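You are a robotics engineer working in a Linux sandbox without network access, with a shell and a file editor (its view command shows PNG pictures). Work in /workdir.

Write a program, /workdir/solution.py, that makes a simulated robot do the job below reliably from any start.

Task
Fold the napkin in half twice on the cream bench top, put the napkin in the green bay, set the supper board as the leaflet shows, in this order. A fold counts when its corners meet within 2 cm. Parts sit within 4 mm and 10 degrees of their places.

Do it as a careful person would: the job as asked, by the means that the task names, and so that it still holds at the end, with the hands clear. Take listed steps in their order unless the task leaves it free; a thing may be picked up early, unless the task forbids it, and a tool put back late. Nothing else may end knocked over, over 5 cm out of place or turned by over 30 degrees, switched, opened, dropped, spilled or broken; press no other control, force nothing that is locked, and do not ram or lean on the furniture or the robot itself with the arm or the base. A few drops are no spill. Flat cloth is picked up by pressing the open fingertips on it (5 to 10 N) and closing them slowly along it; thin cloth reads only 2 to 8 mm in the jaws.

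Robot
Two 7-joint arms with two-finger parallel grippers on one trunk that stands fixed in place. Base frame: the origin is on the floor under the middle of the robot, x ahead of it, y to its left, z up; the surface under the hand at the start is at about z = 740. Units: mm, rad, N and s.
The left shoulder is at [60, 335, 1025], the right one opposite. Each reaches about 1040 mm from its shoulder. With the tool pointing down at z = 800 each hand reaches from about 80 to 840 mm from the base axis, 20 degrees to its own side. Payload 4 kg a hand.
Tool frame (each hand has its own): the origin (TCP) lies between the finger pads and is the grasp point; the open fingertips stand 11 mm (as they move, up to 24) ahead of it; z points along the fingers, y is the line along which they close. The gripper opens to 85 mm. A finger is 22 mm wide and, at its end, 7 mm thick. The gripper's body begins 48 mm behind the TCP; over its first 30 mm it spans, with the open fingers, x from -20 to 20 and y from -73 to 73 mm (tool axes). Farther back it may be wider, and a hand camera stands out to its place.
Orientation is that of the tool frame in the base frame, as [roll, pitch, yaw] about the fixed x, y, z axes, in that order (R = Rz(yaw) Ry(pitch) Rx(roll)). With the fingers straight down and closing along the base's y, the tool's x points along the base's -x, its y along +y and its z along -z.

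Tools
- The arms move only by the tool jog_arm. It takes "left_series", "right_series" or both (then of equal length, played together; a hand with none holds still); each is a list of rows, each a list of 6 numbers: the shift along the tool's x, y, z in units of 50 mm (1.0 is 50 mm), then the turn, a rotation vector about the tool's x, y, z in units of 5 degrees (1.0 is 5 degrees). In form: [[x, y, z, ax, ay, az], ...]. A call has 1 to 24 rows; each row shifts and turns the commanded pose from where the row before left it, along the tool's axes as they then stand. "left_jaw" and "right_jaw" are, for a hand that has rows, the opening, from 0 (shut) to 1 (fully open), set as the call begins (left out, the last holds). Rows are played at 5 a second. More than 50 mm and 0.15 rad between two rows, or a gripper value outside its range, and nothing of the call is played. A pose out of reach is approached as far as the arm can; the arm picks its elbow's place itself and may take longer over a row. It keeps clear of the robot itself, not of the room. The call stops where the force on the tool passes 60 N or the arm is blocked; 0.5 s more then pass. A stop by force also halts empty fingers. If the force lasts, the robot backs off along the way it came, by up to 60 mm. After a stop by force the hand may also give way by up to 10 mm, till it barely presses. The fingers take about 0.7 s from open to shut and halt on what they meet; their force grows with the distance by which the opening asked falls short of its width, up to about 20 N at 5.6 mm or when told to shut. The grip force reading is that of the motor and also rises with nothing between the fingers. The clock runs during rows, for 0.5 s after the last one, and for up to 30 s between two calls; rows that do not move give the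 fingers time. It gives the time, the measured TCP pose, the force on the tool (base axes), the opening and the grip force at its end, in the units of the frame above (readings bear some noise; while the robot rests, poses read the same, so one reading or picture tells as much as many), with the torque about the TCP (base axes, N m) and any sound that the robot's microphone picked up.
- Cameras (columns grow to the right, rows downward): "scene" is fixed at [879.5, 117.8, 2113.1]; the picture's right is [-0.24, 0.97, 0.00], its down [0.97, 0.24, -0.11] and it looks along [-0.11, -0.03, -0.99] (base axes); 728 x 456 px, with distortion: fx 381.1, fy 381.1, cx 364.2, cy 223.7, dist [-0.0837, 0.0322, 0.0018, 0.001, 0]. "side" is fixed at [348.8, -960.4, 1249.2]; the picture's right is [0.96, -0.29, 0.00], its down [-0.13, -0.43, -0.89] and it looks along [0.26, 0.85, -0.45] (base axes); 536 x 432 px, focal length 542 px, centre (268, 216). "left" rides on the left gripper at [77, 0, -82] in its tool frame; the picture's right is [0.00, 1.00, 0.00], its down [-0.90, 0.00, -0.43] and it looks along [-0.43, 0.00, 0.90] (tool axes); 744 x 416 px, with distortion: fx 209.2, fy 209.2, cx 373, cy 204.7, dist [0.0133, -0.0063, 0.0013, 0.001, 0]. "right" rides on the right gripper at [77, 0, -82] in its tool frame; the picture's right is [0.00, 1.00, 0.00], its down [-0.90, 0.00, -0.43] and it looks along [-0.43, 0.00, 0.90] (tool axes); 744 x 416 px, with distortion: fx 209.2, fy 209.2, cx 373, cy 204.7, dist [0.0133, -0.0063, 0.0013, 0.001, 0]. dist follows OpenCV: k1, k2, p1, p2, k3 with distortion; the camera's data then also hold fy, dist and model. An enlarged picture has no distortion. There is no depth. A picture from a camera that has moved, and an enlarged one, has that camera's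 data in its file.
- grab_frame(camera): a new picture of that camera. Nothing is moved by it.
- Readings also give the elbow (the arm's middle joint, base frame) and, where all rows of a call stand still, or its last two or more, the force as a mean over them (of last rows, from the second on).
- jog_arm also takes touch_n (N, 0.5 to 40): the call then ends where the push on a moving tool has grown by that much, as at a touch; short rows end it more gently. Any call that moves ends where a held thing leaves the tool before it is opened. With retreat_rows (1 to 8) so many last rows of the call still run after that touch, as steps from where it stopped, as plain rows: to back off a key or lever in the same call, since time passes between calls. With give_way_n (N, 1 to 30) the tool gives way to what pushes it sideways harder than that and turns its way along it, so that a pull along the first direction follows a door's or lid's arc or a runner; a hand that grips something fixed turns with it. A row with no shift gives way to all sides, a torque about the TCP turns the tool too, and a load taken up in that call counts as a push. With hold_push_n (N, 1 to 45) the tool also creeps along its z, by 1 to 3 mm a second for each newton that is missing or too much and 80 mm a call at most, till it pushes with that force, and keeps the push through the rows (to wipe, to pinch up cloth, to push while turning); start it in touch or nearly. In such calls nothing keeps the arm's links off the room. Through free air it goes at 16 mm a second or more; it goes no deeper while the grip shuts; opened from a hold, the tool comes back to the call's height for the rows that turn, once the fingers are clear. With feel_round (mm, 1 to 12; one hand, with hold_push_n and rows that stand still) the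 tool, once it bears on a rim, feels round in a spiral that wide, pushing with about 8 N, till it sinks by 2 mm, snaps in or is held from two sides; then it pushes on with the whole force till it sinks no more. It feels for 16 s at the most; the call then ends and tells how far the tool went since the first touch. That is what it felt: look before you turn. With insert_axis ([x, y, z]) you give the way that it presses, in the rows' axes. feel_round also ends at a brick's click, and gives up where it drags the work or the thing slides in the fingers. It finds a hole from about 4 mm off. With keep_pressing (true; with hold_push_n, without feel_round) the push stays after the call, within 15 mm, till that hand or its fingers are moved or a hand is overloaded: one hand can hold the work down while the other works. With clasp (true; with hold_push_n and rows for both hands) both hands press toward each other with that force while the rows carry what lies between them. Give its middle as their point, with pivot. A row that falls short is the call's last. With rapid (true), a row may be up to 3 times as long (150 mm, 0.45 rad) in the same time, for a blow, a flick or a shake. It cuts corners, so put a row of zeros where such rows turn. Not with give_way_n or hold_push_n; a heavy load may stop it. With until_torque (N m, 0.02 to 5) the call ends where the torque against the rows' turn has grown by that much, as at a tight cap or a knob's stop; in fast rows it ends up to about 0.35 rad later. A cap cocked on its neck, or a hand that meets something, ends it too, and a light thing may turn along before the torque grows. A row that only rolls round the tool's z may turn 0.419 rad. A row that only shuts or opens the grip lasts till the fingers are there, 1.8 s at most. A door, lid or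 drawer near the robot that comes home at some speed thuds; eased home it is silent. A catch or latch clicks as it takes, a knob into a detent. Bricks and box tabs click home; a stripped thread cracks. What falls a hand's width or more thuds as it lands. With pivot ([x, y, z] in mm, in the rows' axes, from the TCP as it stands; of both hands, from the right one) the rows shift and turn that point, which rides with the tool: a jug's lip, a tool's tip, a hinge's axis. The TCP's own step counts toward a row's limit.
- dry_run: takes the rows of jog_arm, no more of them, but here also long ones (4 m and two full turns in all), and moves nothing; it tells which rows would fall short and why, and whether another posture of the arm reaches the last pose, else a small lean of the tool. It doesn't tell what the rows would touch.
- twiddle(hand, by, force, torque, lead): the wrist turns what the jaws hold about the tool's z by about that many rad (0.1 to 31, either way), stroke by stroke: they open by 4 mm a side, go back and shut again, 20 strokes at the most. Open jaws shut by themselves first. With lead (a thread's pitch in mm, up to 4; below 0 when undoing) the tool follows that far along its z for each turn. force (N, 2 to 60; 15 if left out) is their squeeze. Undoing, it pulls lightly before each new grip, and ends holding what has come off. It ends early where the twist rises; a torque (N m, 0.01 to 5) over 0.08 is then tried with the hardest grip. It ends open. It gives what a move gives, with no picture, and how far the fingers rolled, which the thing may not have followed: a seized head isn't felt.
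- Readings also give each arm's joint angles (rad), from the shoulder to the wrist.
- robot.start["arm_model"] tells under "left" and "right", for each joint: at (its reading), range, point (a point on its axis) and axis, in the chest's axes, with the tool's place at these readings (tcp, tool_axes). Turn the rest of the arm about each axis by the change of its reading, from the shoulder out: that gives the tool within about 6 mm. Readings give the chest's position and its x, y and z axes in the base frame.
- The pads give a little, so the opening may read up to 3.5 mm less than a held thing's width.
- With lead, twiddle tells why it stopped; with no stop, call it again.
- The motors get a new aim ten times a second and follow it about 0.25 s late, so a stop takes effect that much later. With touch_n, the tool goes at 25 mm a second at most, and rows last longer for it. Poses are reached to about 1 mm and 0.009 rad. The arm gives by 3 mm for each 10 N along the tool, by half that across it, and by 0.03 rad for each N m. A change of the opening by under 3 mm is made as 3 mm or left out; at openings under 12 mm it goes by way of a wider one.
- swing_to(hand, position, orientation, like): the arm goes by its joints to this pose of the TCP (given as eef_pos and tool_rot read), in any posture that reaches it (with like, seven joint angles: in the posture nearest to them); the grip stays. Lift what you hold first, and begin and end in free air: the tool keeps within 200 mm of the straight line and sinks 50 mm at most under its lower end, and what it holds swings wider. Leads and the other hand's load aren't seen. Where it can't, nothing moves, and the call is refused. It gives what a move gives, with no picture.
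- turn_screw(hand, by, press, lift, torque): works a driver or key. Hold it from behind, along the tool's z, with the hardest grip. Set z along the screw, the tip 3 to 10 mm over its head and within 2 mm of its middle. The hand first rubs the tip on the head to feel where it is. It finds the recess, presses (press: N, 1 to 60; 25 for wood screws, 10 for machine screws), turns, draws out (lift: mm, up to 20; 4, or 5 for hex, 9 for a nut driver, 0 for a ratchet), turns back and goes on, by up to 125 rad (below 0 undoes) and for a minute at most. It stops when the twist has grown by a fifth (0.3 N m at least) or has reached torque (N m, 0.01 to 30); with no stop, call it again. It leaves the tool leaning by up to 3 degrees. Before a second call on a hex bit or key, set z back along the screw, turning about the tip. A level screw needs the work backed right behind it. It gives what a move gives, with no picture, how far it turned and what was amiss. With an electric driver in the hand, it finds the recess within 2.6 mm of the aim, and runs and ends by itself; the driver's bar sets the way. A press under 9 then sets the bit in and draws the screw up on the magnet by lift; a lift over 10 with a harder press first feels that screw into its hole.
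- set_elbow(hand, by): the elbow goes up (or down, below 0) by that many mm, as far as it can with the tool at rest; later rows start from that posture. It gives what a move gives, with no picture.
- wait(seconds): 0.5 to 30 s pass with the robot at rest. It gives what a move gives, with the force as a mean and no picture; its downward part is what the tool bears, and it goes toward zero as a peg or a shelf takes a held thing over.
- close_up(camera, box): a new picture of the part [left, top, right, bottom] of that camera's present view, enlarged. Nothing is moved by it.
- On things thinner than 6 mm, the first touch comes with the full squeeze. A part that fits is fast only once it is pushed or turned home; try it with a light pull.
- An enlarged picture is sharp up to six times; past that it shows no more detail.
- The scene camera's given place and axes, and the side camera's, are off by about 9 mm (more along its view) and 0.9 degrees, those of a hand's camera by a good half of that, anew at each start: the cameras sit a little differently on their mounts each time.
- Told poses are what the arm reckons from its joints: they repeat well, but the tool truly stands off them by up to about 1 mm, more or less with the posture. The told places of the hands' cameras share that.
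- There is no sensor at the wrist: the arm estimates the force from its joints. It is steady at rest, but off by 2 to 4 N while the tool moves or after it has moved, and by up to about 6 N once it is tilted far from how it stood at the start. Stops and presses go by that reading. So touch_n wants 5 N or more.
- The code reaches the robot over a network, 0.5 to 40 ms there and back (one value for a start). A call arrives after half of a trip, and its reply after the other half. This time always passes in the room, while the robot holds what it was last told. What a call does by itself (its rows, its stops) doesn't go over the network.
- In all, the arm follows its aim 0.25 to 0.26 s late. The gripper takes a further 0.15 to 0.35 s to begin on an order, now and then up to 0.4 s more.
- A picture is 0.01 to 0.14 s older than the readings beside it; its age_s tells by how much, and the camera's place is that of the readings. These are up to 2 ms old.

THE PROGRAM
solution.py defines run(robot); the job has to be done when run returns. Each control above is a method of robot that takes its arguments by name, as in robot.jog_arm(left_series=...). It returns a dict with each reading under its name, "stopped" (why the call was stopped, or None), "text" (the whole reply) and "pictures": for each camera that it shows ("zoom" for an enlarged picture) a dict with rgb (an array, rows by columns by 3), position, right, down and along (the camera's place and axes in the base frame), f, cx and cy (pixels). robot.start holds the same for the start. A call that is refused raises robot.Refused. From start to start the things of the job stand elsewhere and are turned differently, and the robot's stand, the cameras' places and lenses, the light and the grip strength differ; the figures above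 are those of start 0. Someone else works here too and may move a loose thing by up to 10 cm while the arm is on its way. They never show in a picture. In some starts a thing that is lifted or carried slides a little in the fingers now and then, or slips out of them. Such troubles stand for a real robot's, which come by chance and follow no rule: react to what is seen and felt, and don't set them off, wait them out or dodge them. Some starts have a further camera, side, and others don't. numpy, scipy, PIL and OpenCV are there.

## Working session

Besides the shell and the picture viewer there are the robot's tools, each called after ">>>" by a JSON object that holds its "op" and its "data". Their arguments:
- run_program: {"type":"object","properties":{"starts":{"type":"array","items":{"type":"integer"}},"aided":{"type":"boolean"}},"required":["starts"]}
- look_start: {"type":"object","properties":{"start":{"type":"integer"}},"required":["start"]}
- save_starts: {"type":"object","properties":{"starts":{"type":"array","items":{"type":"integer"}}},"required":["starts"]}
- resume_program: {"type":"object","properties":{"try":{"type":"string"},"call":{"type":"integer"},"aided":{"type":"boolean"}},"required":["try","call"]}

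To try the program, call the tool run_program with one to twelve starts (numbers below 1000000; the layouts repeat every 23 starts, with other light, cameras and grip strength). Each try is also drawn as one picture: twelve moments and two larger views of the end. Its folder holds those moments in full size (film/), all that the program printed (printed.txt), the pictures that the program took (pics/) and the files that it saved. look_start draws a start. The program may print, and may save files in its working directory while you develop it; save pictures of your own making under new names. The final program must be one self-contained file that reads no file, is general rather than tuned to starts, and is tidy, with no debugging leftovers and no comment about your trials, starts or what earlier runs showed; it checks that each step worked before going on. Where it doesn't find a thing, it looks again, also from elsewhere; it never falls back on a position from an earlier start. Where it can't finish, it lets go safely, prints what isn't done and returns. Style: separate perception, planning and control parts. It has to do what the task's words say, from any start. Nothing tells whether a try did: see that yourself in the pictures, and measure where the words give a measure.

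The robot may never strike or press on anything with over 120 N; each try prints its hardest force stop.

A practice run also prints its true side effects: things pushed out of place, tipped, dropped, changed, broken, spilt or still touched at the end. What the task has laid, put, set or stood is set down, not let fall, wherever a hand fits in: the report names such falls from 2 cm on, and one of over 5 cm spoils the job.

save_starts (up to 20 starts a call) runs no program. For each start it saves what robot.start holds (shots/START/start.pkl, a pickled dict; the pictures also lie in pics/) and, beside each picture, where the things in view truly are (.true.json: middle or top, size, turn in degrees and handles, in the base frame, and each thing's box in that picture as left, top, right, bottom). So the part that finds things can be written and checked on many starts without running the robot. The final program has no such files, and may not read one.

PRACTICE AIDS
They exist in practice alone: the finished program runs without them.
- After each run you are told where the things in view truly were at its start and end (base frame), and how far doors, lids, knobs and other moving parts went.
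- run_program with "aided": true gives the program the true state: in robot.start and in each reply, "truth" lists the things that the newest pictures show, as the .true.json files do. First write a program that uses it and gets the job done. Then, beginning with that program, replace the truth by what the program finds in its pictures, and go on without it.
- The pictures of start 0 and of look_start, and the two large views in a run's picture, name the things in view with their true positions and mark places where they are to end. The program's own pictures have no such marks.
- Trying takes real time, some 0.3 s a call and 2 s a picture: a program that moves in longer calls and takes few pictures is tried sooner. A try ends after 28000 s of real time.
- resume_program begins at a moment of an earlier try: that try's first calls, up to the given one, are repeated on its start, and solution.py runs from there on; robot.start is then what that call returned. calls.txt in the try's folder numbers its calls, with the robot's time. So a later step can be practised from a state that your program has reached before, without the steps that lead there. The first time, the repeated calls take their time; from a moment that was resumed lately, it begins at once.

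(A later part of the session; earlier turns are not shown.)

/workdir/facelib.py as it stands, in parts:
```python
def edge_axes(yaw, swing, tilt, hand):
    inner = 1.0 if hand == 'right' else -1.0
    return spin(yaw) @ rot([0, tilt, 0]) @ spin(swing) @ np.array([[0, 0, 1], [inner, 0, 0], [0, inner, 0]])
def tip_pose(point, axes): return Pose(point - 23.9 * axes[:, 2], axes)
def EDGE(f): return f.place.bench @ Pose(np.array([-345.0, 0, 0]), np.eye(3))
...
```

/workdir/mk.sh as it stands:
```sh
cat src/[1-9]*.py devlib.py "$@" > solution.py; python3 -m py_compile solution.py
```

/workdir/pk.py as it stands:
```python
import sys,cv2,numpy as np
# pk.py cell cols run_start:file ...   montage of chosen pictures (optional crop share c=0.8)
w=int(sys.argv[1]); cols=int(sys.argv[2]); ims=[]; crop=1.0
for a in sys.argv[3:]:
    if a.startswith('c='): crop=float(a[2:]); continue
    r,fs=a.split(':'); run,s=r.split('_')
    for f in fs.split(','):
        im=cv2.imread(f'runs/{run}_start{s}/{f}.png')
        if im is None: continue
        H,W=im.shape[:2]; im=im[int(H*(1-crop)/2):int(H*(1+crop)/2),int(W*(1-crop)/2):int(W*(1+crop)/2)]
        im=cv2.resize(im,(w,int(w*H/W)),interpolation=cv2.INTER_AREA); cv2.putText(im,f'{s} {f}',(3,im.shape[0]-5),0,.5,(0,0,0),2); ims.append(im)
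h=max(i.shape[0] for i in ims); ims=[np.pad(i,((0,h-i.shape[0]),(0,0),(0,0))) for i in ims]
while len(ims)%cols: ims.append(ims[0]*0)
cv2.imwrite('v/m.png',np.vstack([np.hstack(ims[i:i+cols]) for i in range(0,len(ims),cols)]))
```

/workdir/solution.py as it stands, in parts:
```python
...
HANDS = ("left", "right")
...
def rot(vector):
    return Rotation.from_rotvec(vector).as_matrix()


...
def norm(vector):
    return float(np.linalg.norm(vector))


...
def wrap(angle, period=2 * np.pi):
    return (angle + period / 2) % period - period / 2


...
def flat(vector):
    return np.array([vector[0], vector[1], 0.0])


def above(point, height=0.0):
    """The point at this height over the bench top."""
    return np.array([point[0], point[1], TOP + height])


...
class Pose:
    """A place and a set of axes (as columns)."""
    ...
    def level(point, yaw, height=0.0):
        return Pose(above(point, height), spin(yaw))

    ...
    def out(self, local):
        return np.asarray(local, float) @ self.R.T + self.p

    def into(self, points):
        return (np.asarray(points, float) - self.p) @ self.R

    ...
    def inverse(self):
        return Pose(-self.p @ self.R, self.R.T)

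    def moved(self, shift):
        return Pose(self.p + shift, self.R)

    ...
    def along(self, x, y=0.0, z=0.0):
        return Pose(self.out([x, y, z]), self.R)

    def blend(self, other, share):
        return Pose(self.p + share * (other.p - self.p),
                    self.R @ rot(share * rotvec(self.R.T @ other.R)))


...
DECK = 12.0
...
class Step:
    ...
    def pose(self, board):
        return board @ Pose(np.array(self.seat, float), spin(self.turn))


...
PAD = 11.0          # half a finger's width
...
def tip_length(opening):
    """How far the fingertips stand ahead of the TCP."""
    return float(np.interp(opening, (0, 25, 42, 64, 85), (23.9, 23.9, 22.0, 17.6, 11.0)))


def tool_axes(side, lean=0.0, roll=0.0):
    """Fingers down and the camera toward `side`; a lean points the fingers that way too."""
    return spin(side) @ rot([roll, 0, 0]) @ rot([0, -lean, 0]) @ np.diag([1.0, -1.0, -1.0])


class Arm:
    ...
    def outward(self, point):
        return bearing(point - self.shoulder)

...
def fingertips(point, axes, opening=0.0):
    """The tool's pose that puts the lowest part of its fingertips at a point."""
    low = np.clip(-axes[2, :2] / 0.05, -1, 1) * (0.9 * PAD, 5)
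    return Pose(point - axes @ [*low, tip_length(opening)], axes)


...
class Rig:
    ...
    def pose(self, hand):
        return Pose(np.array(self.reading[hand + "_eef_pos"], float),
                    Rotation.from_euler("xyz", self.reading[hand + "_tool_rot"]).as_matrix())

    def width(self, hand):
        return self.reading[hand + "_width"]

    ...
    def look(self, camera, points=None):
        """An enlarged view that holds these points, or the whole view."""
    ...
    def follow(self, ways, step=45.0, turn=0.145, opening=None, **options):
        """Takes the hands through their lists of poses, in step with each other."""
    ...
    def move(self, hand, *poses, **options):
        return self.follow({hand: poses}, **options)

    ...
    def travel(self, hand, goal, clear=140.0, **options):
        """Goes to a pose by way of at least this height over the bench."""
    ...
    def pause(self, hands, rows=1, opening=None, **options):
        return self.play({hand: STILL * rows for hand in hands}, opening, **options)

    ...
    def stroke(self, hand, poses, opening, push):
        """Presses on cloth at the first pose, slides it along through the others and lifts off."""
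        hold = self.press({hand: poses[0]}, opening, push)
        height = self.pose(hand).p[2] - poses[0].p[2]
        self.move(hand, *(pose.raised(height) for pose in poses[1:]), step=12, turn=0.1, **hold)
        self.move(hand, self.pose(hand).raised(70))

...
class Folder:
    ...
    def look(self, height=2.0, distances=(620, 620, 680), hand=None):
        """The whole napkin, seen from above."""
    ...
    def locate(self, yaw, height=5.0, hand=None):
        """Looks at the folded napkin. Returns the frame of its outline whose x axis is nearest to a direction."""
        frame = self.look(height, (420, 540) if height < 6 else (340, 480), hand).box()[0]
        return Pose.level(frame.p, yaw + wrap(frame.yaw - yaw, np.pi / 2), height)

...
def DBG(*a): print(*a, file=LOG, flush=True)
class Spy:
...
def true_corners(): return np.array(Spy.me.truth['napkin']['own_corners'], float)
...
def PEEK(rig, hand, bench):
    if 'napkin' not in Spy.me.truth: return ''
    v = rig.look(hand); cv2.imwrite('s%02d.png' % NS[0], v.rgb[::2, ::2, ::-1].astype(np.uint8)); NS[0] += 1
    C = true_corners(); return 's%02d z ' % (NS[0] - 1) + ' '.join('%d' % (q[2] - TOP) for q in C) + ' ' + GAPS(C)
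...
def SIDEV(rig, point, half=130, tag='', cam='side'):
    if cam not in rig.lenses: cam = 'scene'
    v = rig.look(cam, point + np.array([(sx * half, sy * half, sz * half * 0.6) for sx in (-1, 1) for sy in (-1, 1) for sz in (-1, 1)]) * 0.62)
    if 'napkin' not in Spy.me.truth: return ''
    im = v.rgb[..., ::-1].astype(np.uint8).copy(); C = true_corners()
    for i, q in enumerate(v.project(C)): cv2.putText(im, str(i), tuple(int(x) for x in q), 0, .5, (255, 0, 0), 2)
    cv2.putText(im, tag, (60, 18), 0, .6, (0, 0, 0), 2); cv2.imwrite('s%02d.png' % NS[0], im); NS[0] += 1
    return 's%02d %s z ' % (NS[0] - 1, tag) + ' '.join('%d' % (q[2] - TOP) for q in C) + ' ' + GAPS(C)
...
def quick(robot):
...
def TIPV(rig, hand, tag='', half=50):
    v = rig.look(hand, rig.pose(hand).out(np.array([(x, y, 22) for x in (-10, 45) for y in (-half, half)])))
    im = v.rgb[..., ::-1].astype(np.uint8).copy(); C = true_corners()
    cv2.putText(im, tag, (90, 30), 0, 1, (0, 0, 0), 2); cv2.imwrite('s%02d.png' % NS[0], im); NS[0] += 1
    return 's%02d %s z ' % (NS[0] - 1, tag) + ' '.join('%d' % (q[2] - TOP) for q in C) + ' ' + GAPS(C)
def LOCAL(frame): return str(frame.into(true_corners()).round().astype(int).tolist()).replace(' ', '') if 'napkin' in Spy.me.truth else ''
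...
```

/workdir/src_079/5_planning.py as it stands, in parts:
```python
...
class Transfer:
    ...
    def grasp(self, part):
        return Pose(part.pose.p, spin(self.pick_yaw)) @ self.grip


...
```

View /workdir/v/m.png

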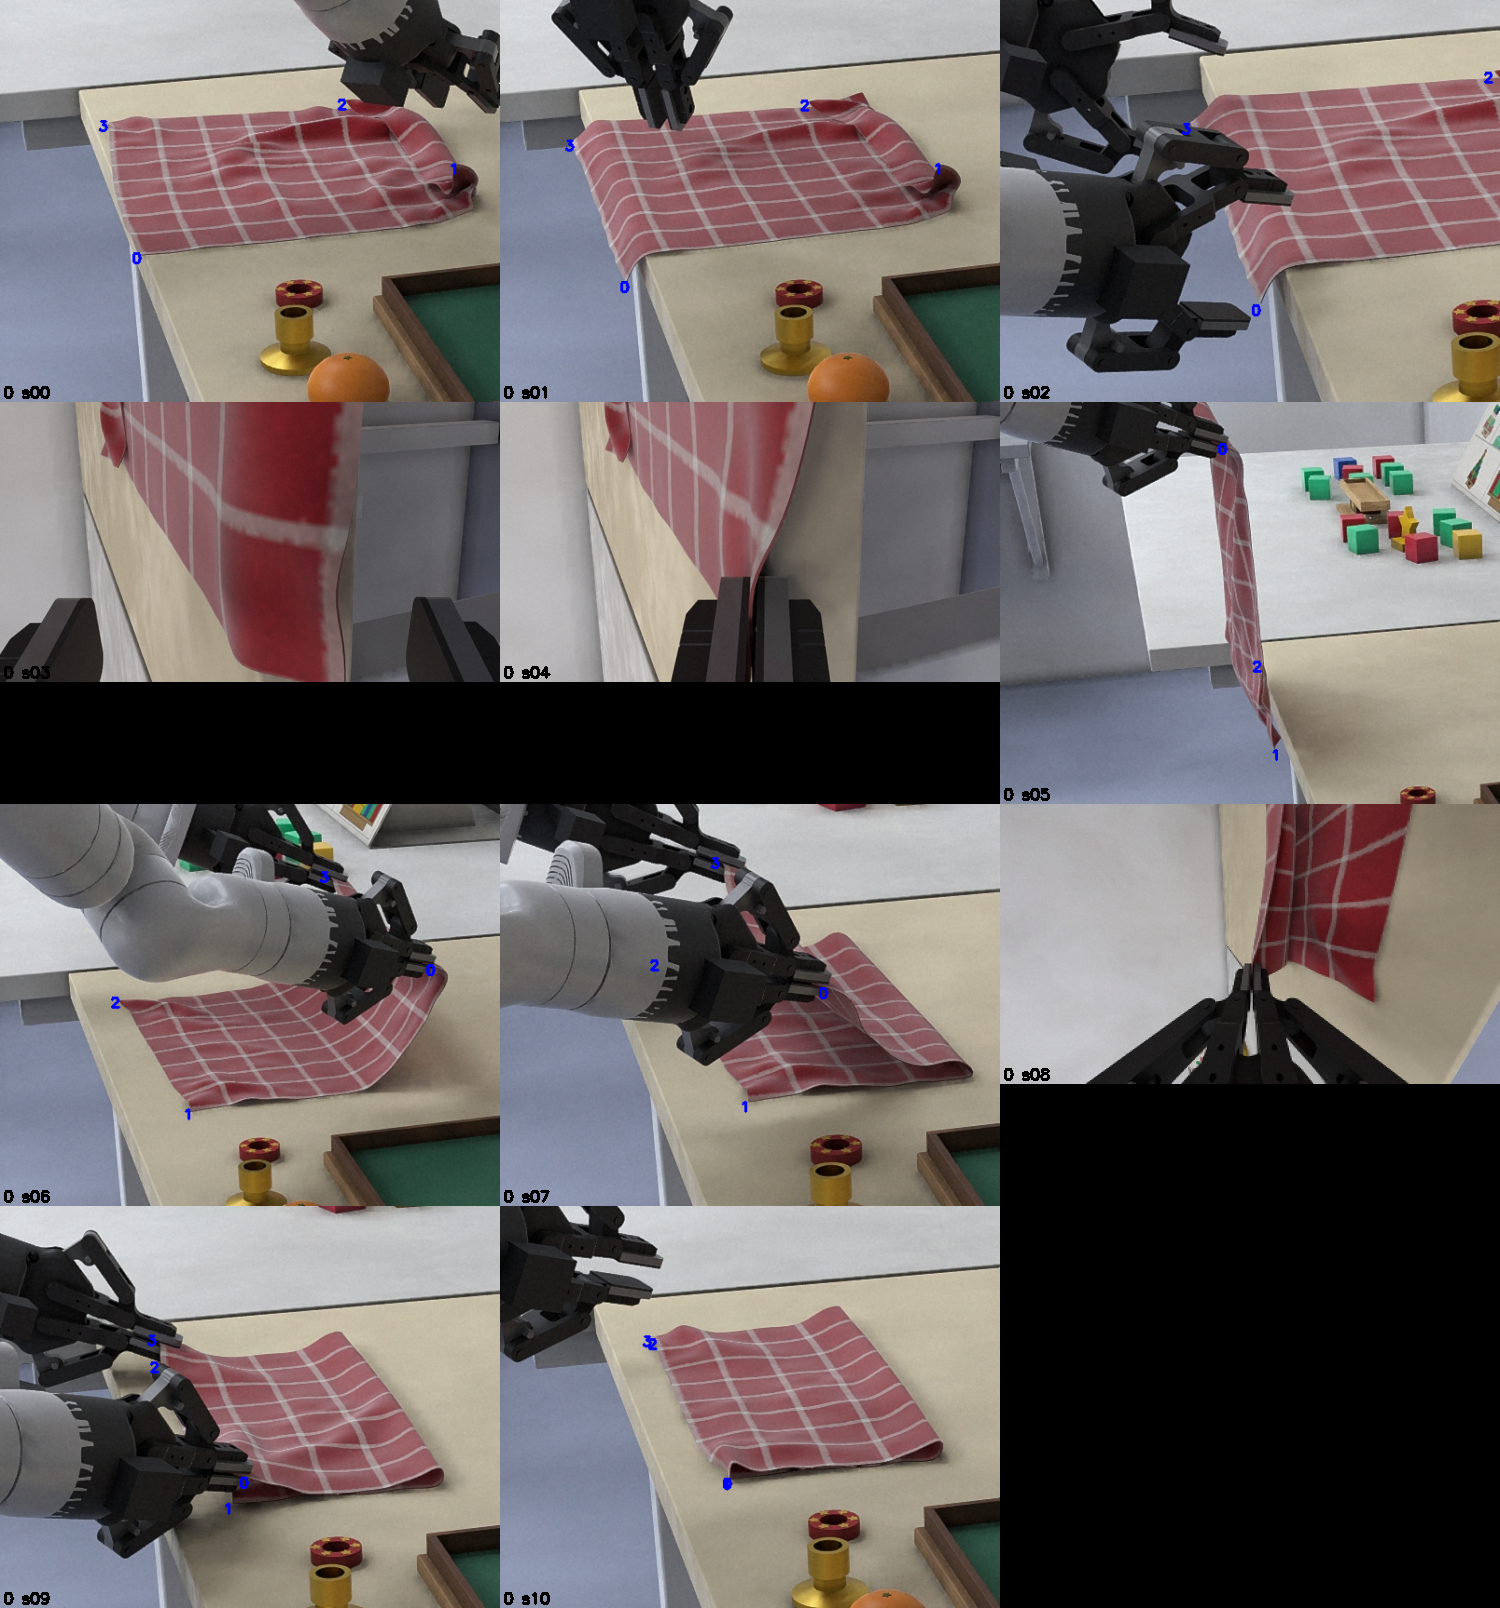

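```bash
cd /workdir
cat >> facelib.py <<'E'
def scoop(f, hands, ys, swings, tilt=0.4, opening=54, gap=3.0, shut=0, deeper=0):
    rig = f.rig; E = EDGE(f)
    axes = {h: edge_axes(E.yaw, s, tilt, h) for h, s in zip(hands, swings)}
    back = {h: gap + PAD * abs(np.sin(s)) for h, s in zip(hands, swings)}
    def low(x, z): return {h: Pose(E.out([x - back[h], y, z]) - axes[h] @ [0, -np.sign(axes[h][2, 1]) * opening / 2, tip_length(opening)], axes[h]) for h, y in zip(hands, ys)}
    for h in f.hands:
        if h in hands: rig.travel(h, low(20, 130)[h], clear=170, opening=opening); DBG('  over', h, rig.pose(h).p - low(20, 130)[h].p, np.round(rig.reading[h + '_joint angles'], 2).tolist())
    rig.follow({h: [low(x, z)[h] for x, z in ((-50, 60), (-50, -38), (0, -38))] for h in hands}, step=20)
    rig.follow({h: [low(x, z)[h] for x, z in ((0, -38), (0, 4), (deeper, 8))] for h in hands}, step=10)
    DBG('  open', [(rig.pose(h).p - low(deeper, 8)[h].p, rig.reading[h + '_ft_force']) for h in hands], SIDEV(rig, E.out([0, np.mean(ys), 0]), 200), LOCAL(E))
    rig.grip(hands, shut)
    tips = {h: E.into(rig.pose(h).out([0, 0, 23.9])) for h in hands}
    DBG('  shut', [(rig.width(h), rig.reading[h + '_grasp_force'], tips[h]) for h in hands], TIPV(rig, hands[0]), LOCAL(E))
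    def at(x, z): return {h: tip_pose(E.out([x, tips[h][1], z]), axes[h]) for h in hands}
    return at
def shove_via(f, frames, opening=70):
    poses = []
    side0 = f.arm.outward(frames[0].p) - wrap(frames[-1].yaw - frames[0].yaw) / 2
    for a, b in zip(frames, frames[1:]):
        for s in np.linspace(0, 1, 5)[bool(poses):]:
            fr = a.blend(b, s); poses.append(fingertips(above(fr.p, 4), tool_axes(side0 + wrap(fr.yaw - frames[0].yaw)), opening))
    f.rig.stroke(f.hand, poses, opening, 4); f.middle = frames[-1].p
E
cat > e84.py <<'E'
def run(robot):
    rig, f = quick(robot); E = EDGE(f)
    strip = f.locate(E.yaw + np.pi)
    shove_via(f, [strip, Pose.level(E.out([175, 330, 0]), E.yaw + np.pi / 2, 5), Pose.level(E.out([154 - 24, 330, 0]), E.yaw + np.pi / 2, 5)])
    strip = f.locate(E.yaw + np.pi / 2); DBG('TURNED', Spy.me.n, E.into(strip.p), SIDEV(rig, E.out([100, 330, 0]), 260), LOCAL(E))
    q = E.into(f.cloth.outline); q = q[q[:, 0] < 30]; ys = (q[:, 1].max() - 17, q[:, 1].min() + 24); swings = (-0.35, 0.55)
    at = scoop(f, HANDS, ys, swings); DBG('TAKEN', Spy.me.n)
    C = true_corners(); top = sorted(range(4), key=lambda i: E.into(C[i])[0])[:2]; low = [i for i in range(4) if i not in top]
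    held = rig.pose('left').into(C[top].mean(0)); mid = np.mean(ys); L = 275
    def go(stops, step=22): rig.follow({h: [at(x, z)[h] for x, z in stops] for h in HANDS}, step=step); rig.pause(HANDS, 2)
    go([(0, 50), (-10, 150), (-40, L + 15)]); DBG(' hang', SIDEV(rig, E.out([-20, mid, 150]), 330), LOCAL(E), rig.pose('left').into(true_corners()[top].mean(0)) - held)
    go([(-55, L + 15), (-55, L - 55), (40, L - 55), (130, 185), (215, 135), (270, 105)]); DBG(' laid', SIDEV(rig, E.out([130, mid, 60]), 300), LOCAL(E))
    def targets(u, z):
        d = flat(true_corners()[low].mean(0) - at(0, 0)['left'].out(held))
        return {h: at(u, z)[h].moved(d) for h in HANDS}
    rig.follow({h: [targets(u, z)[h] for u, z in ((190, 125), (110, 115), (55, 75))] for h in HANDS}, step=18); rig.pause(HANDS, 2)
    DBG(' near', SIDEV(rig, E.out([80, mid, 30]), 240), PEEK(rig, 'left', E), PEEK(rig, 'right', E), LOCAL(E))
    rig.follow({h: [targets(u, z)[h] for u, z in ((15, 45), (-4, 32), (0, 22))] for h in HANDS}, step=12); rig.pause(HANDS, 2)
    DBG(' down', SIDEV(rig, E.out([80, mid, 30]), 240), LOCAL(E), [rig.reading[h + '_ft_force'] for h in HANDS])
    rig.pause(HANDS, 4, 16)
    rig.follow({h: [rig.pose(h).moved(E.R @ [-45, 0, 8]), rig.pose(h).moved(E.R @ [-55, 0, 120])] for h in HANDS}, step=14)
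    DBG(' off', SIDEV(rig, E.out([80, mid, 10]), 240), LOCAL(E))
    f.middle = E.out([100, 330, 0]); sq = f.locate(E.yaw, 8); DBG('FOLD2', Spy.me.n, LOCAL(E))
    shove_via(f, [sq, Pose.level(E.out([76 - 24, 330, 0]), E.yaw, 8)], 60)
    sq = f.locate(E.yaw, 8); DBG('EDGE', Spy.me.n, LOCAL(E))
    q = E.into(f.cloth.outline); q = q[q[:, 0] < 30]
    at = scoop(f, ['left'], [q[:, 1].max() - 35], [-0.4], shut=0); DBG('TAKEN', Spy.me.n)
    grip = E.along(0, E.into(sq.p)[1]).inverse() @ at(24, 0)['left']
    h = 'left'; rig.move(h, at(0, 60)[h], at(0, 200)[h], step=20); rig.pause([h], 2)
    DBG(' hang', SIDEV(rig, E.out([0, 330, 130]), 260), LOCAL(E))
    B = Pose.level(f.place.bench.out([-110 - 76, -70, 0]), E.yaw, DECK)
    def bay(u, z, t): return (B.along(u, 0, z) @ Pose(np.zeros(3), rot([0, t, 0]))) @ grip
    rig.move(h, bay(100, 190, 0.3), bay(125, 135, 0.3), step=25); rig.pause([h], 2)
    DBG(' over', SIDEV(rig, B.out([80, 0, 60]), 260), LOCAL(B))
    rig.move(h, bay(90, 115, 0.3), bay(40, 80, 0.3), bay(10, 48, 0.3), bay(0, 34, 0.3), step=14); rig.pause([h], 2)
    DBG(' down', SIDEV(rig, B.out([80, 0, 30]), 220), LOCAL(B), rig.reading['left_ft_force'])
    rig.pause([h], 4, 20)
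    rig.move(h, rig.pose(h).moved(E.R @ [-35, 0, 18]), rig.pose(h).moved(E.R @ [-45, 0, 120]), step=12)
    DBG(' off', SIDEV(rig, B.out([80, 0, 10]), 220), LOCAL(B))
    f.middle = B.out([76, 0, 0]); f.locate(E.yaw, 20); DBG('DONE', Spy.me.n)
E
cat facelib.py e84.py > /tmp/x.py; sh mk.sh /tmp/x.py; python3 -c "import ast;ast.parse(open('solution.py').read())"; tail -2 runs/083_start0/calls.txt | cut -c1-100
```

```text
193 347.5 s jog_arm
194 347.5 s close_up
```

>>> {"op": "resume_program", "data": {"try": "083_start0", "call": 194, "aided": true}}

```text
start 0: the program ran to its end; ended at 472 s after 80 calls; force stops 1, the hardest at 60 N; side effects: none; picture: runs/084_start0/film.png
truly, at the start (base frame, mm): napkin middle [689.0, 391.0, 754.0], its own corners [[719.0, 417.0, 740.0], [767.0, 352.0, 741.0], [667.0, 270.0, 744.0], [620.0, 516.0, 741.0]], 35% lying open; cream bench top top [840.0, 130.0, 740.0], turned -90.0 degrees; green bay top [730.0, 60.0, 752.0], turned -90.0 degrees; milk bottle middle [681.0, -400.0, 786.0], turned -165.0 degrees; candle holder middle [556.0, 103.0, 757.0], turned 154.0 degrees; clementine middle [570.0, 15.0, 760.0], turned -110.0 degrees; mince pie middle [563.0, -109.0, 751.0], turned -1.0 degrees; mince pie middle [565.0, -211.0, 751.0], turned -168.0 degrees; candle middle [641.0, -319.0, 766.0], turned 61.0 degrees; candle ring middle [579.0, 197.0, 744.0], turned -71.0 degrees; carrot middle [768.0, -303.0, 749.0], turned 20.0 degrees; candle rest middle [555.0, -290.0, 748.0], turned -90.0 degrees; supper board middle [730.0, -40.0, 753.0], turned -90.0 degrees
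truly, at the end (base frame, mm): napkin middle [744.0, 84.0, 765.0], its own corners [[654.0, 130.0, 753.0], [660.0, 125.0, 753.0], [661.0, 108.0, 753.0], [664.0, 138.0, 753.0]], 22% lying open; cream bench top top [840.0, 130.0, 740.0], turned -90.0 degrees; green bay top [730.0, 60.0, 752.0], turned -90.0 degrees; milk bottle middle [681.0, -400.0, 786.0], turned -165.0 degrees; candle holder middle [556.0, 103.0, 757.0], turned 154.0 degrees; clementine middle [570.0, 15.0, 760.0], turned -110.0 degrees; mince pie middle [563.0, -109.0, 751.0], turned -1.0 degrees; mince pie middle [565.0, -211.0, 751.0], turned -168.0 degrees; candle middle [641.0, -319.0, 766.0], turned 61.0 degrees; candle ring middle [579.0, 197.0, 744.0], turned -71.0 degrees; carrot middle [768.0, -303.0, 749.0], turned 20.0 degrees; supper board middle [730.0, -40.0, 753.0], turned -90.0 degrees; leaflet middle [1025.0, -108.0, 873.0], turned -98.0 degrees
```

```bash
cd /workdir; cat runs/084_start0/log.txt | cut -c1-260; python3 pk.py 440 4 084_0:s00,s01,s02,s03,s04,s05,s06,s07,s08,s09,s10,s11,s12,s13,s14,s15 2>&1 | tail -2
```

```text
o00 t349 n8 0.48  box 152 308 | -308,171,2 -308,172,1 -314,478,3 -318,482,4 10:1 32:6
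   press -0.5 [(array([ 0.1, -0.6, -2.4]), [-0.9, 0.4, 3.8], 0)]
o01 t364 n17 0.48  box 151 305 | -369,399,-1 -367,396,-8 -64,413,4 -61,414,4 10:8 32:3
TURNED 17 [133.6 329.6   5. ] s00  z -1 -8 4 4 10:8 32:3 [[-24,399,-1],[-22,396,-8],[281,413,4],[284,414,4]]
  over right [ 1.3  0.5 -0.1] [1.31, 1.08, 0.15, 1.25, 1.98, 0.6, -1.09]
  over left [ 0.5  0.8 -0. ] [-1.81, 1.36, -1.29, 2.17, 0.58, 0.05, 2.43]
  open [(array([-0.9,  0.5,  0.2]), [-3.2, 1.8, -1.3]), (array([-1.3,  0.1, -0.6]), [-2.1, 2.2, -1.1])] s01  z 17 17 4 4 10:6 32:3 [[-26,398,17],[-22,394,17],[281,413,4],[284,414,4]]
  shut [(2.1, 20.1, array([  6.6, 385.8,  31.5])), (2.1, 20.2, array([  4. , 278.5,  30.7]))] s02  z 40 37 4 4 10:8 32:2 [[-12,397,40],[-7,391,37],[281,413,4],[283,414,4]]
TAKEN 27
 hang s03  z 298 295 -3 7 10:9 32:18 [[-58,397,298],[-52,391,295],[-32,405,-3],[-41,417,7]] [0.  0.2 0.2]
 laid s04  z 114 111 1 4 10:9 32:27 [[250,398,114],[256,392,111],[44,407,1],[56,431,4]]
 near s05  z 83 80 1 4 10:10 32:28 s06 z 83 80 1 4 10:10 32:28 s07 z 83 80 1 4 10:9 32:28 [[102,422,83],[108,416,80],[43,403,1],[52,429,4]]
   STOP 39 row 8 (right hand): the force on the tool passed its limit at 60 N (the readings are
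 down s08  z 32 29 4 5 10:9 20:32 21:28 30:30 31:29 32:28 [[43,419,32],[49,413,29],[42,403,4],[52,429,5]] [[-1.9, 1.1, 0.2], [-1.3, 0.9, 0.8]]
 off s09  z 1 1 2 1 10:8 20:20 21:15 30:21 31:17 32:29 [[33,420,1],[40,417,1],[42,402,2],[52,429,1]]
o02 t423 n49 0.25  box 154 156 | -312,420,1 -305,417,1 -303,402,2 -293,429,1 10:8 20:20 21:15 30:21 31:17 32:29
FOLD2 49 [[33,420,1],[40,417,1],[42,402,2],[52,429,1]]
   press 0.4 [(array([ 0.4,  0.5, -1.7]), [-1.9, 1.3, 3.8], 0)]
o03 t436 n58 0.25  box 154 156 | -370,410,-3 -364,406,-3 -364,390,0 -352,417,0 10:7 20:21 21:16 30:20 31:17 32:30
EDGE 58 [[-25,410,-3],[-19,406,-3],[-19,390,0],[-7,417,0]]
  over left [0.6 0.  0.8] [-1.81, 1.41, -1.32, 2.16, 0.68, 0.11, 2.34]
  open [(array([-0.6, -0.6,  0.2]), [-1.9, 0.5, -1.0])] s10  z 6 8 13 2 10:6 20:21 21:16 30:20 31:18 32:30 [[-26,407,6],[-21,404,8],[-18,389,13],[-8,415,2]]
  shut [(2.8, 20.2, array([  6.6, 373.4,  31.5]))] s11  z 37 36 35 25 10:9 20:23 21:16 30:19 31:16 32:26 [[-14,406,37],[-8,400,36],[-4,385,35],[0,409,25]]
TAKEN 65
 hang s12  z 206 204 203 199 10:9 20:24 21:16 30:18 31:16 32:27 [[-20,406,206],[-15,399,204],[-11,384,203],[-4,410,199]]
 over s13  z 154 151 149 141 10:8 20:23 21:15 30:17 31:15 32:26 [[132,77,142],[137,71,139],[140,56,137],[142,81,129]]
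 down s14  z 51 48 46 32 10:9 20:24 21:15 30:20 31:18 32:28 [[6,76,39],[11,69,36],[14,54,34],[13,78,20]] [-1.2, 0.5, 0.0]
 off s15  z 13 13 13 13 10:8 20:23 21:17 30:13 31:14 32:30 [[0,70,1],[6,65,1],[7,48,1],[10,78,1]]
o04 t471 n80 0.21  box 148 150 | -186,0,13 -180,-5,13 -179,-22,13 -176,8,13 10:8 20:23 21:17 30:13 31:14 32:30
DONE 80
```

View /workdir/v/m.png

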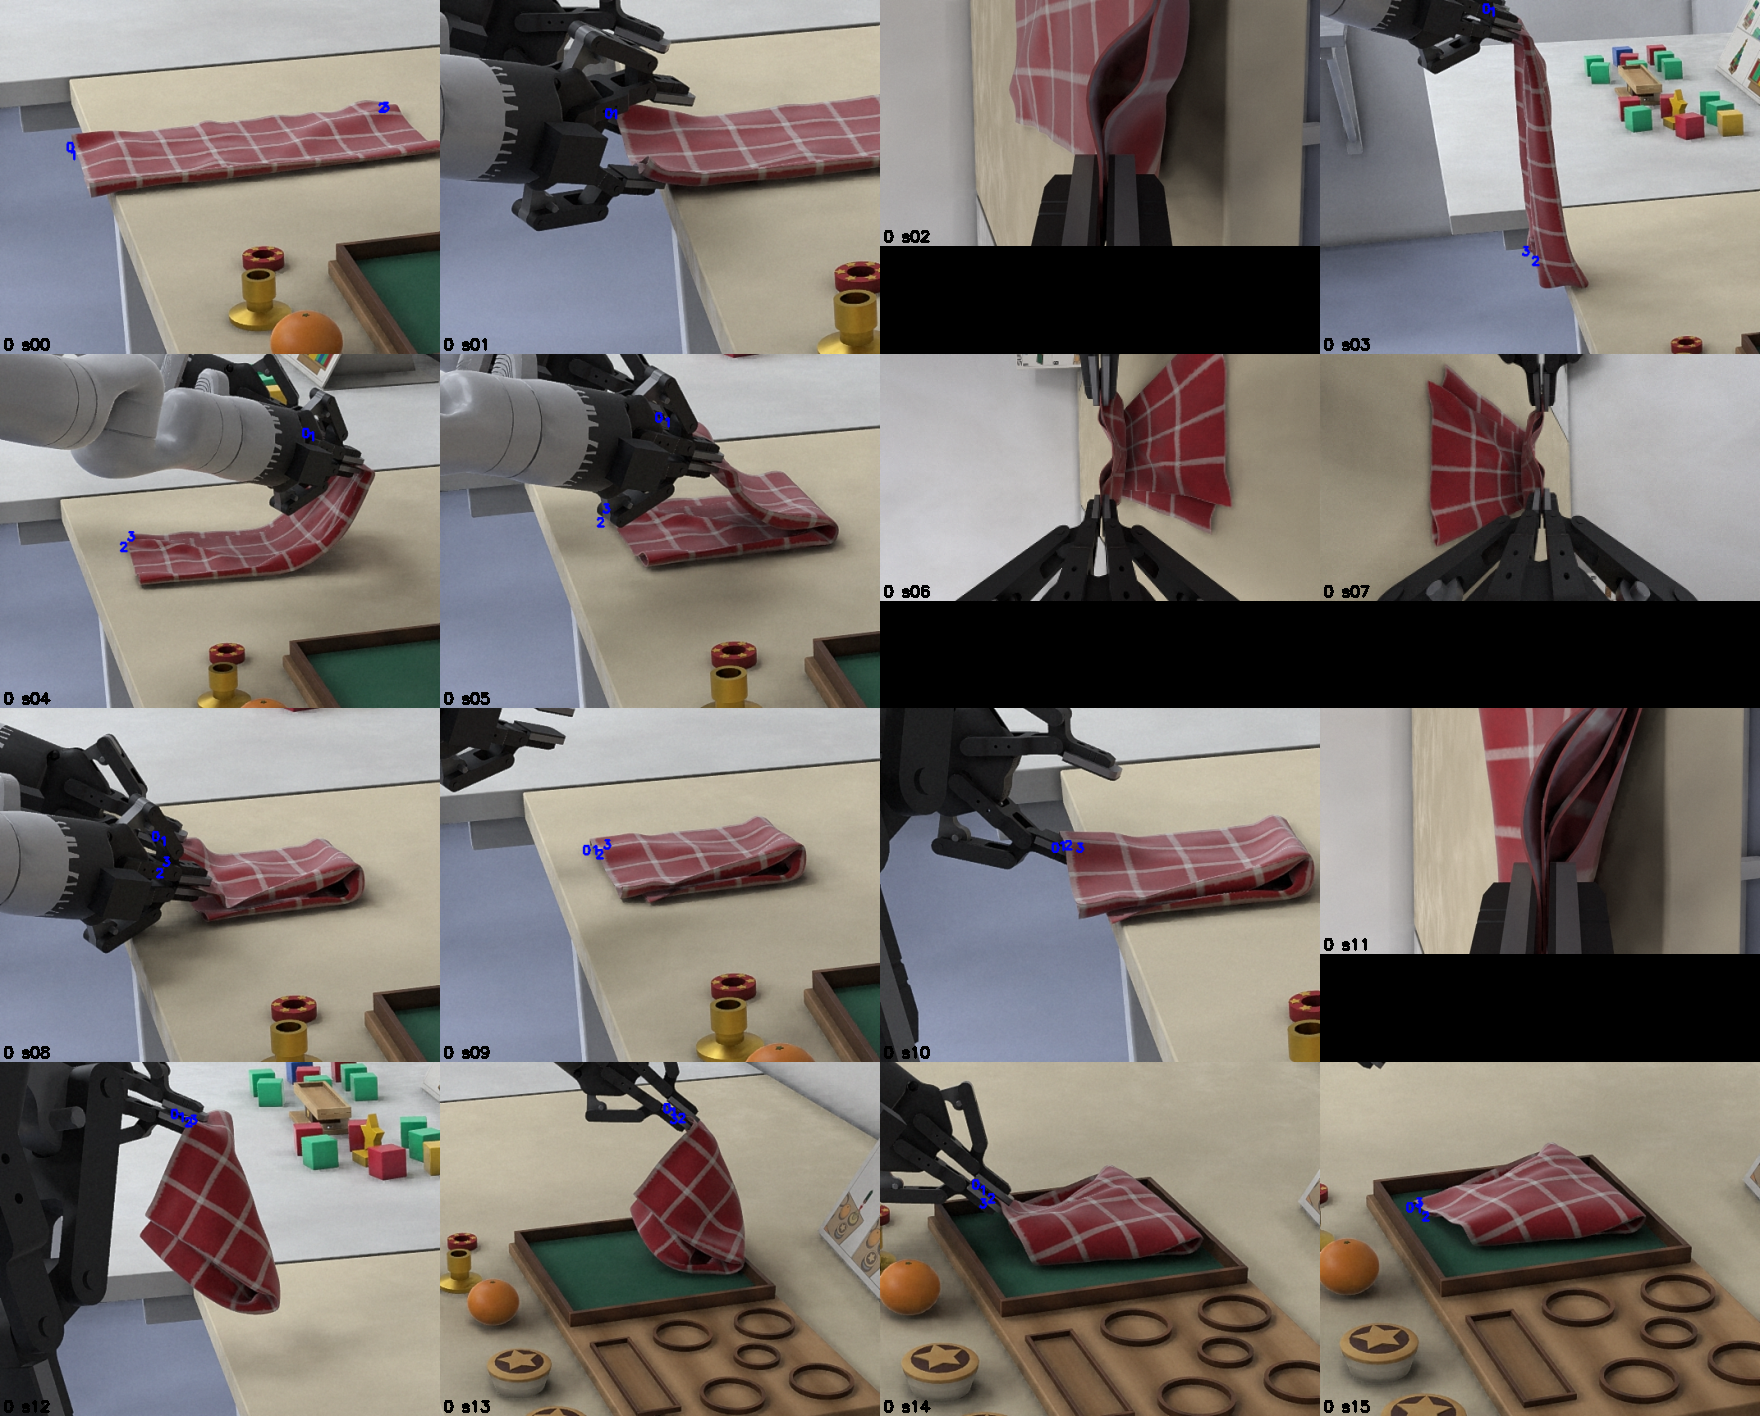

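```bash
cd /workdir
cat >> facelib.py <<'E'
def clamp(f, hands, ys, swings, tilt=0.25, gap=3.0):
    rig = f.rig; E = EDGE(f); ys = dict(zip(hands, ys)); swings = dict(zip(hands, swings))
    back = {h: gap + PAD * abs(np.sin(swings[h])) for h in hands}
    def at(x, z, t=tilt): return {h: tip_pose(E.out([x - back[h], ys[h], z]), edge_axes(E.yaw, swings[h], t, h)) for h in hands}
    for h in f.hands:
        if h in hands: rig.travel(h, at(20, 150, 0.5)[h], clear=170, opening=54)
    rig.follow({h: [at(*q)[h] for q in ((-50, 80, 0.4), (-50, -14), (-10, -14))] for h in hands}, step=20)
    rig.follow({h: [at(*q)[h] for q in ((7, -14), (3, -4))] for h in hands}, step=8)
    DBG('  in', [(rig.pose(h).p - at(3, -4)[h].p, rig.reading[h + '_ft_force']) for h in hands], LOCAL(E))
    rig.pause(hands, 4, 28); rig.follow({h: [at(0, 2)[h]] for h in hands})
    rig.grip(hands, 0)
    DBG('  shut', [(rig.width(h), rig.reading[h + '_grasp_force']) for h in hands], TIPV(rig, hands[0]), LOCAL(E))
    return at
E
cat > e85.py <<'E'
def run(robot):
    rig, f = quick(robot); E = EDGE(f)
    strip = f.locate(E.yaw + np.pi / 2)
    q = E.into(f.cloth.outline); q = q[q[:, 0] < 30]; ys = (q[:, 1].max() - 17, q[:, 1].min() + 24); swings = (-0.35, 0.55)
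    at = clamp(f, HANDS, ys, swings); DBG('TAKEN', Spy.me.n)
    C = true_corners(); top = sorted(range(4), key=lambda i: E.into(C[i])[0])[:2]; low = [i for i in range(4) if i not in top]
    held = rig.pose('left').into(C[top].mean(0)); mid = np.mean(ys); L = 280
    def go(stops, step=22):
        rig.follow({h: [at(*q)[h] for q in stops] for h in HANDS}, step=step); rig.pause(HANDS, 2)
        return [round(norm(rig.pose(h).p - at(*stops[-1])[h].p)) for h in HANDS]
    def M(): rig.look('left'); C = E.into(true_corners()); return 'low', C[low[1]] - C[low[0]], C[low].mean(0)
    go([(0, 50), (-10, 150, .4), (-40, L + 25, .4)]); DBG(' hang .4', M())
    r = go([(-55, L + 15, .4), (-55, L - 55, .4), (40, L - 55, .4), (130, 185, .4), (215, 135, .4), (250, 120, .4)]); DBG(' laid .4', r, M())
    go([(150, 240, .6), (60, L + 35, .9), (-30, L + 35, 1.2)]); DBG(' hang 1.2', M(), SIDEV(rig, E.out([-20, mid, 150]), 330))
    r = go([(-30, L - 45, 1.2), (50, L - 50, 1.2), (130, 185, 1.0), (205, 145, .8), (240, 125, .7)]); DBG(' laid 1.2', r, M(), SIDEV(rig, E.out([130, mid, 60]), 300))
    go([(150, 240, .8), (60, L + 35, 1.0), (10, L + 35, 1.2)]); DBG(' hang 1.2', M())
    r = go([(50, L + 12, 1.2), (100, L - 5, 1.1), (150, 0.75 * L, 1.0), (205, 0.55 * L, .8), (240, 125, .7)]); DBG(' touch 1.2', r, M(), SIDEV(rig, E.out([130, mid, 60]), 300))
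    def targets(u, z):
        d = flat(true_corners()[low].mean(0) - at(0, 0, .7)['left'].out(held))
        return {h: at(u, z, .7)[h].moved(d) for h in HANDS}
    rig.follow({h: [targets(u, z)[h] for u, z in ((170, 125), (110, 115), (55, 75))] for h in HANDS}, step=18); rig.pause(HANDS, 2)
    DBG(' near', M(), PEEK(rig, 'left', E), PEEK(rig, 'right', E), LOCAL(E))
    rig.follow({h: [targets(u, z)[h] for u, z in ((15, 42), (0, 28), (3, 18))] for h in HANDS}, step=12); rig.pause(HANDS, 2)
    DBG(' down', SIDEV(rig, E.out([80, mid, 30]), 240), LOCAL(E), [rig.reading[h + '_ft_force'] for h in HANDS])
    rig.pause(HANDS, 4, 16)
    rig.follow({h: [rig.pose(h).moved(E.R @ [-40, 0, 14]), rig.pose(h).moved(E.R @ [-55, 0, 120])] for h in HANDS}, step=14)
    DBG(' off', SIDEV(rig, E.out([80, mid, 10]), 240), LOCAL(E))
    f.middle = E.out([100, 330, 0]); sq = f.locate(E.yaw, 8); DBG('FOLD2', Spy.me.n, LOCAL(E))
E
cat facelib.py e85.py > /tmp/x.py; sh mk.sh /tmp/x.py; python3 -c "import ast;ast.parse(open('solution.py').read())"; sed -n 209,213p runs/084_start0/calls.txt
```

```text
209 363.3 s jog_arm
210 364.0 s jog_arm
211 364.0 s close_up
212 364.1 s close_up
213 369.7 s jog_arm
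```

>>> {"op": "resume_program", "data": {"try": "084_start0", "call": 211, "aided": true}}

```text
start 0: the program ran to its end; ended at 442 s after 55 calls; force stops 0; side effects: none; picture: runs/085_start0/film.png
truly, at the start (base frame, mm): napkin middle [689.0, 391.0, 754.0], its own corners [[719.0, 417.0, 740.0], [767.0, 352.0, 741.0], [667.0, 270.0, 744.0], [620.0, 516.0, 741.0]], 35% lying open; cream bench top top [840.0, 130.0, 740.0], turned -90.0 degrees; green bay top [730.0, 60.0, 752.0], turned -90.0 degrees; milk bottle middle [681.0, -400.0, 786.0], turned -165.0 degrees; candle holder middle [556.0, 103.0, 757.0], turned 154.0 degrees; clementine middle [570.0, 15.0, 760.0], turned -110.0 degrees; mince pie middle [563.0, -109.0, 751.0], turned -1.0 degrees; mince pie middle [565.0, -211.0, 751.0], turned -168.0 degrees; candle middle [641.0, -319.0, 766.0], turned 61.0 degrees; candle ring middle [579.0, 197.0, 744.0], turned -71.0 degrees; carrot middle [768.0, -303.0, 749.0], turned 20.0 degrees; candle rest middle [555.0, -290.0, 748.0], turned -90.0 degrees; supper board middle [730.0, -40.0, 753.0], turned -90.0 degrees
truly, at the end (base frame, mm): napkin middle [603.0, 458.0, 744.0], its own corners [[528.0, 535.0, 742.0], [523.0, 528.0, 742.0], [528.0, 528.0, 743.0], [536.0, 534.0, 741.0]], 27% lying open; cream bench top top [840.0, 130.0, 740.0], turned -90.0 degrees; green bay top [730.0, 60.0, 752.0], turned -90.0 degrees; milk bottle middle [681.0, -400.0, 786.0], turned -165.0 degrees; candle holder middle [556.0, 103.0, 757.0], turned 154.0 degrees; clementine middle [570.0, 15.0, 760.0], turned -110.0 degrees; mince pie middle [563.0, -109.0, 751.0], turned -1.0 degrees; mince pie middle [565.0, -211.0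, 751.0], turned -168.0 degrees; candle middle [641.0, -319.0, 766.0], turned 61.0 degrees; candle ring middle [579.0, 197.0, 744.0], turned -71.0 degrees; carrot middle [768.0, -303.0, 749.0], turned 20.0 degrees
```

```bash
cd /workdir; cat runs/085_start0/log.txt | cut -c1-260; python3 pk.py 440 4 085_0:s00,s01,s02,s03,s04,s05,s06,s07 2>&1 | tail -2
```

```text
o00 t365 n8 0.48  box 151 305 | -369,399,-1 -367,396,-8 -64,413,4 -61,414,4 10:8 32:3
  in [(array([-0.2, -0.7, -0.5]), [-3.6, 1.9, -0.7]), (array([-0.5, -0.4,  0.2]), [-1.3, 2.2, -3.6])] [[-24,399,-1],[-22,396,-8],[281,413,4],[284,414,4]]
  shut [(2.1, 19.9), (2.1, 20.1)] s00  z 6 6 4 4 10:9 32:2 [[-24,406,6],[-23,397,6],[280,411,4],[282,411,4]]
TAKEN 18
 hang .4 ('low', array([4., 8., 7.]), array([-51. , 401. ,  15.5]))
 laid .4 [1, 1] ('low', array([ 5., 10., -2.]), array([ 37.5, 403. ,   2. ]))
 hang 1.2 ('low', array([12.,  1., -3.]), array([-58. , 405.5,  21.5])) s01  z 331 331 23 20 10:9 32:13
 laid 1.2 [2, 1] ('low', array([ 0.,  1., -1.]), array([ 22. , 397.5,   1.5])) s02  z 136 135 2 1 10:9 32:1
 hang 1.2 ('low', array([ 9.,  0., -4.]), array([-17.5, 402. ,  19. ]))
 touch 1.2 [2, 1] ('low', array([ 9.,  5., -4.]), array([ 37.5, 401.5,   3. ])) s03  z 135 134 5 1 10:9 32:11
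 near ('low', array([ 9.,  5., -4.]), array([ 37.5, 401.5,   3. ])) s04 z 85 84 5 1 10:9 32:11 s05 z 85 84 5 1 10:9 32:11 [[93,407,85],[93,398,84],[33,399,5],[42,404,1]]
 down s06  z 29 29 6 1 10:9 20:25 21:24 30:28 31:29 32:10 [[41,406,29],[41,397,29],[34,399,6],[41,404,1]] [[-1.5, 0.8, 0.2], [-2.0, 1.8, -0.8]]
 off s07  z 2 2 3 1 10:9 20:7 21:5 30:8 31:14 32:10 [[33,405,2],[28,398,2],[33,398,3],[41,404,1]]
o01 t442 n55 0.24  box 152 153 | -312,405,2 -317,398,2 -312,398,3 -304,404,1 10:9 20:7 21:5 30:8 31:14 32:10
FOLD2 55 [[33,405,2],[28,398,2],[33,398,3],[41,404,1]]
```

View /workdir/v/m.png

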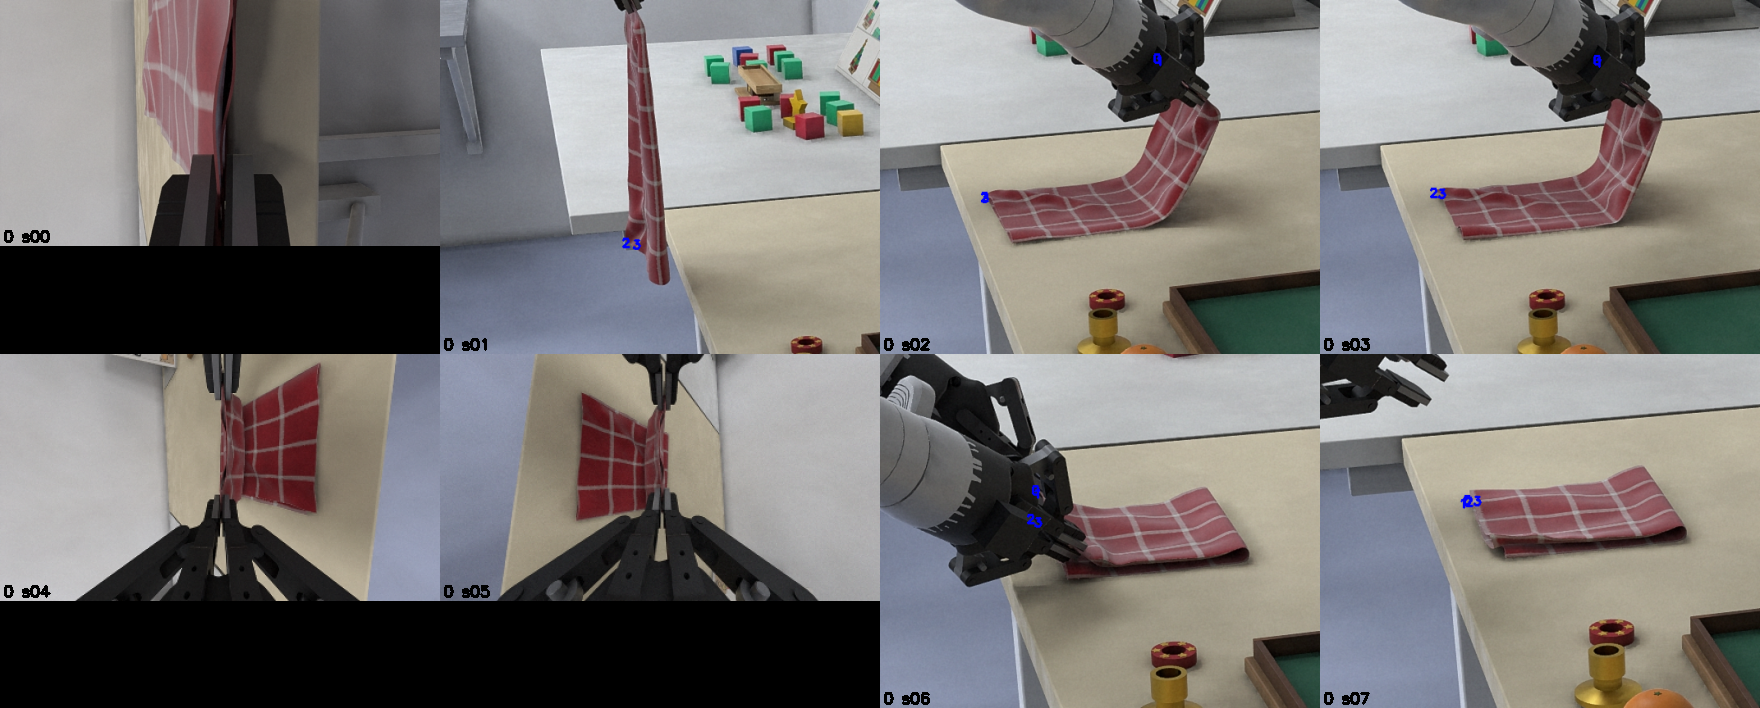

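```bash
cd /workdir
for r in 077 079; do for d in runs/${r}_start*; do echo -n "$d: "; awk '/^o[0-9]/{last=$1} /  draw /{n++} /  lay /{print "first hang after", n, "pulls at", last; f=1; exit} END{if(!f)print "none", n}' $d/log.txt; done; done; cat pk.py
```

```text
runs/077_start0: first hang after 2 pulls at o02
runs/077_start10: first hang after 1 pulls at o01
runs/077_start13: first hang after 4 pulls at o06
runs/077_start18: first hang after 1 pulls at o01
runs/077_start2: first hang after 1 pulls at o01
runs/077_start22: first hang after 7 pulls at o08
runs/077_start3: first hang after 1 pulls at o01
runs/077_start5: first hang after 1 pulls at o01
runs/077_start7: first hang after 1 pulls at o01
runs/077_start9: first hang after 2 pulls at o02
runs/079_start0: first hang after 2 pulls at o02
runs/079_start1: first hang after 2 pulls at o02
runs/079_start10: first hang after 1 pulls at o01
runs/079_start18: first hang after 1 pulls at o01
runs/079_start2: first hang after 1 pulls at o01
runs/079_start20: first hang after 10 pulls at o13
runs/079_start3: first hang after 1 pulls at o01
runs/079_start5: first hang after 2 pulls at o04
runs/079_start7: first hang after 1 pulls at o01
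runs/079_start9: first hang after 2 pulls at o02
import sys,cv2,numpy as np
# pk.py cell cols run_start:file ...   montage of chosen pictures (optional crop share c=0.8)
w=int(sys.argv[1]); cols=int(sys.argv[2]); ims=[]; crop=1.0
for a in sys.argv[3:]:
    if a.startswith('c='): crop=float(a[2:]); continue
    r,fs=a.split(':'); run,s=r.split('_')
    for f in fs.split(','):
        im=cv2.imread(f'runs/{run}_start{s}/{f}.png')
        if im is None: continue
        H,W=im.shape[:2]; im=im[int(H*(1-crop)/2):int(H*(1+crop)/2),int(W*(1-crop)/2):int(W*(1+crop)/2)]
        im=cv2.resize(im,(w,int(w*H/W)),interpolation=cv2.INTER_AREA); cv2.putText(im,f'{s} {f}',(3,im.shape[0]-5),0,.5,(0,0,0),2); ims.append(im)
h=max(i.shape[0] for i in ims); ims=[np.pad(i,((0,h-i.shape[0]),(0,0),(0,0))) for i in ims]
while len(ims)%cols: ims.append(ims[0]*0)
cv2.imwrite('v/m.png',np.vstack([np.hstack(ims[i:i+cols]) for i in range(0,len(ims),cols)]))
```

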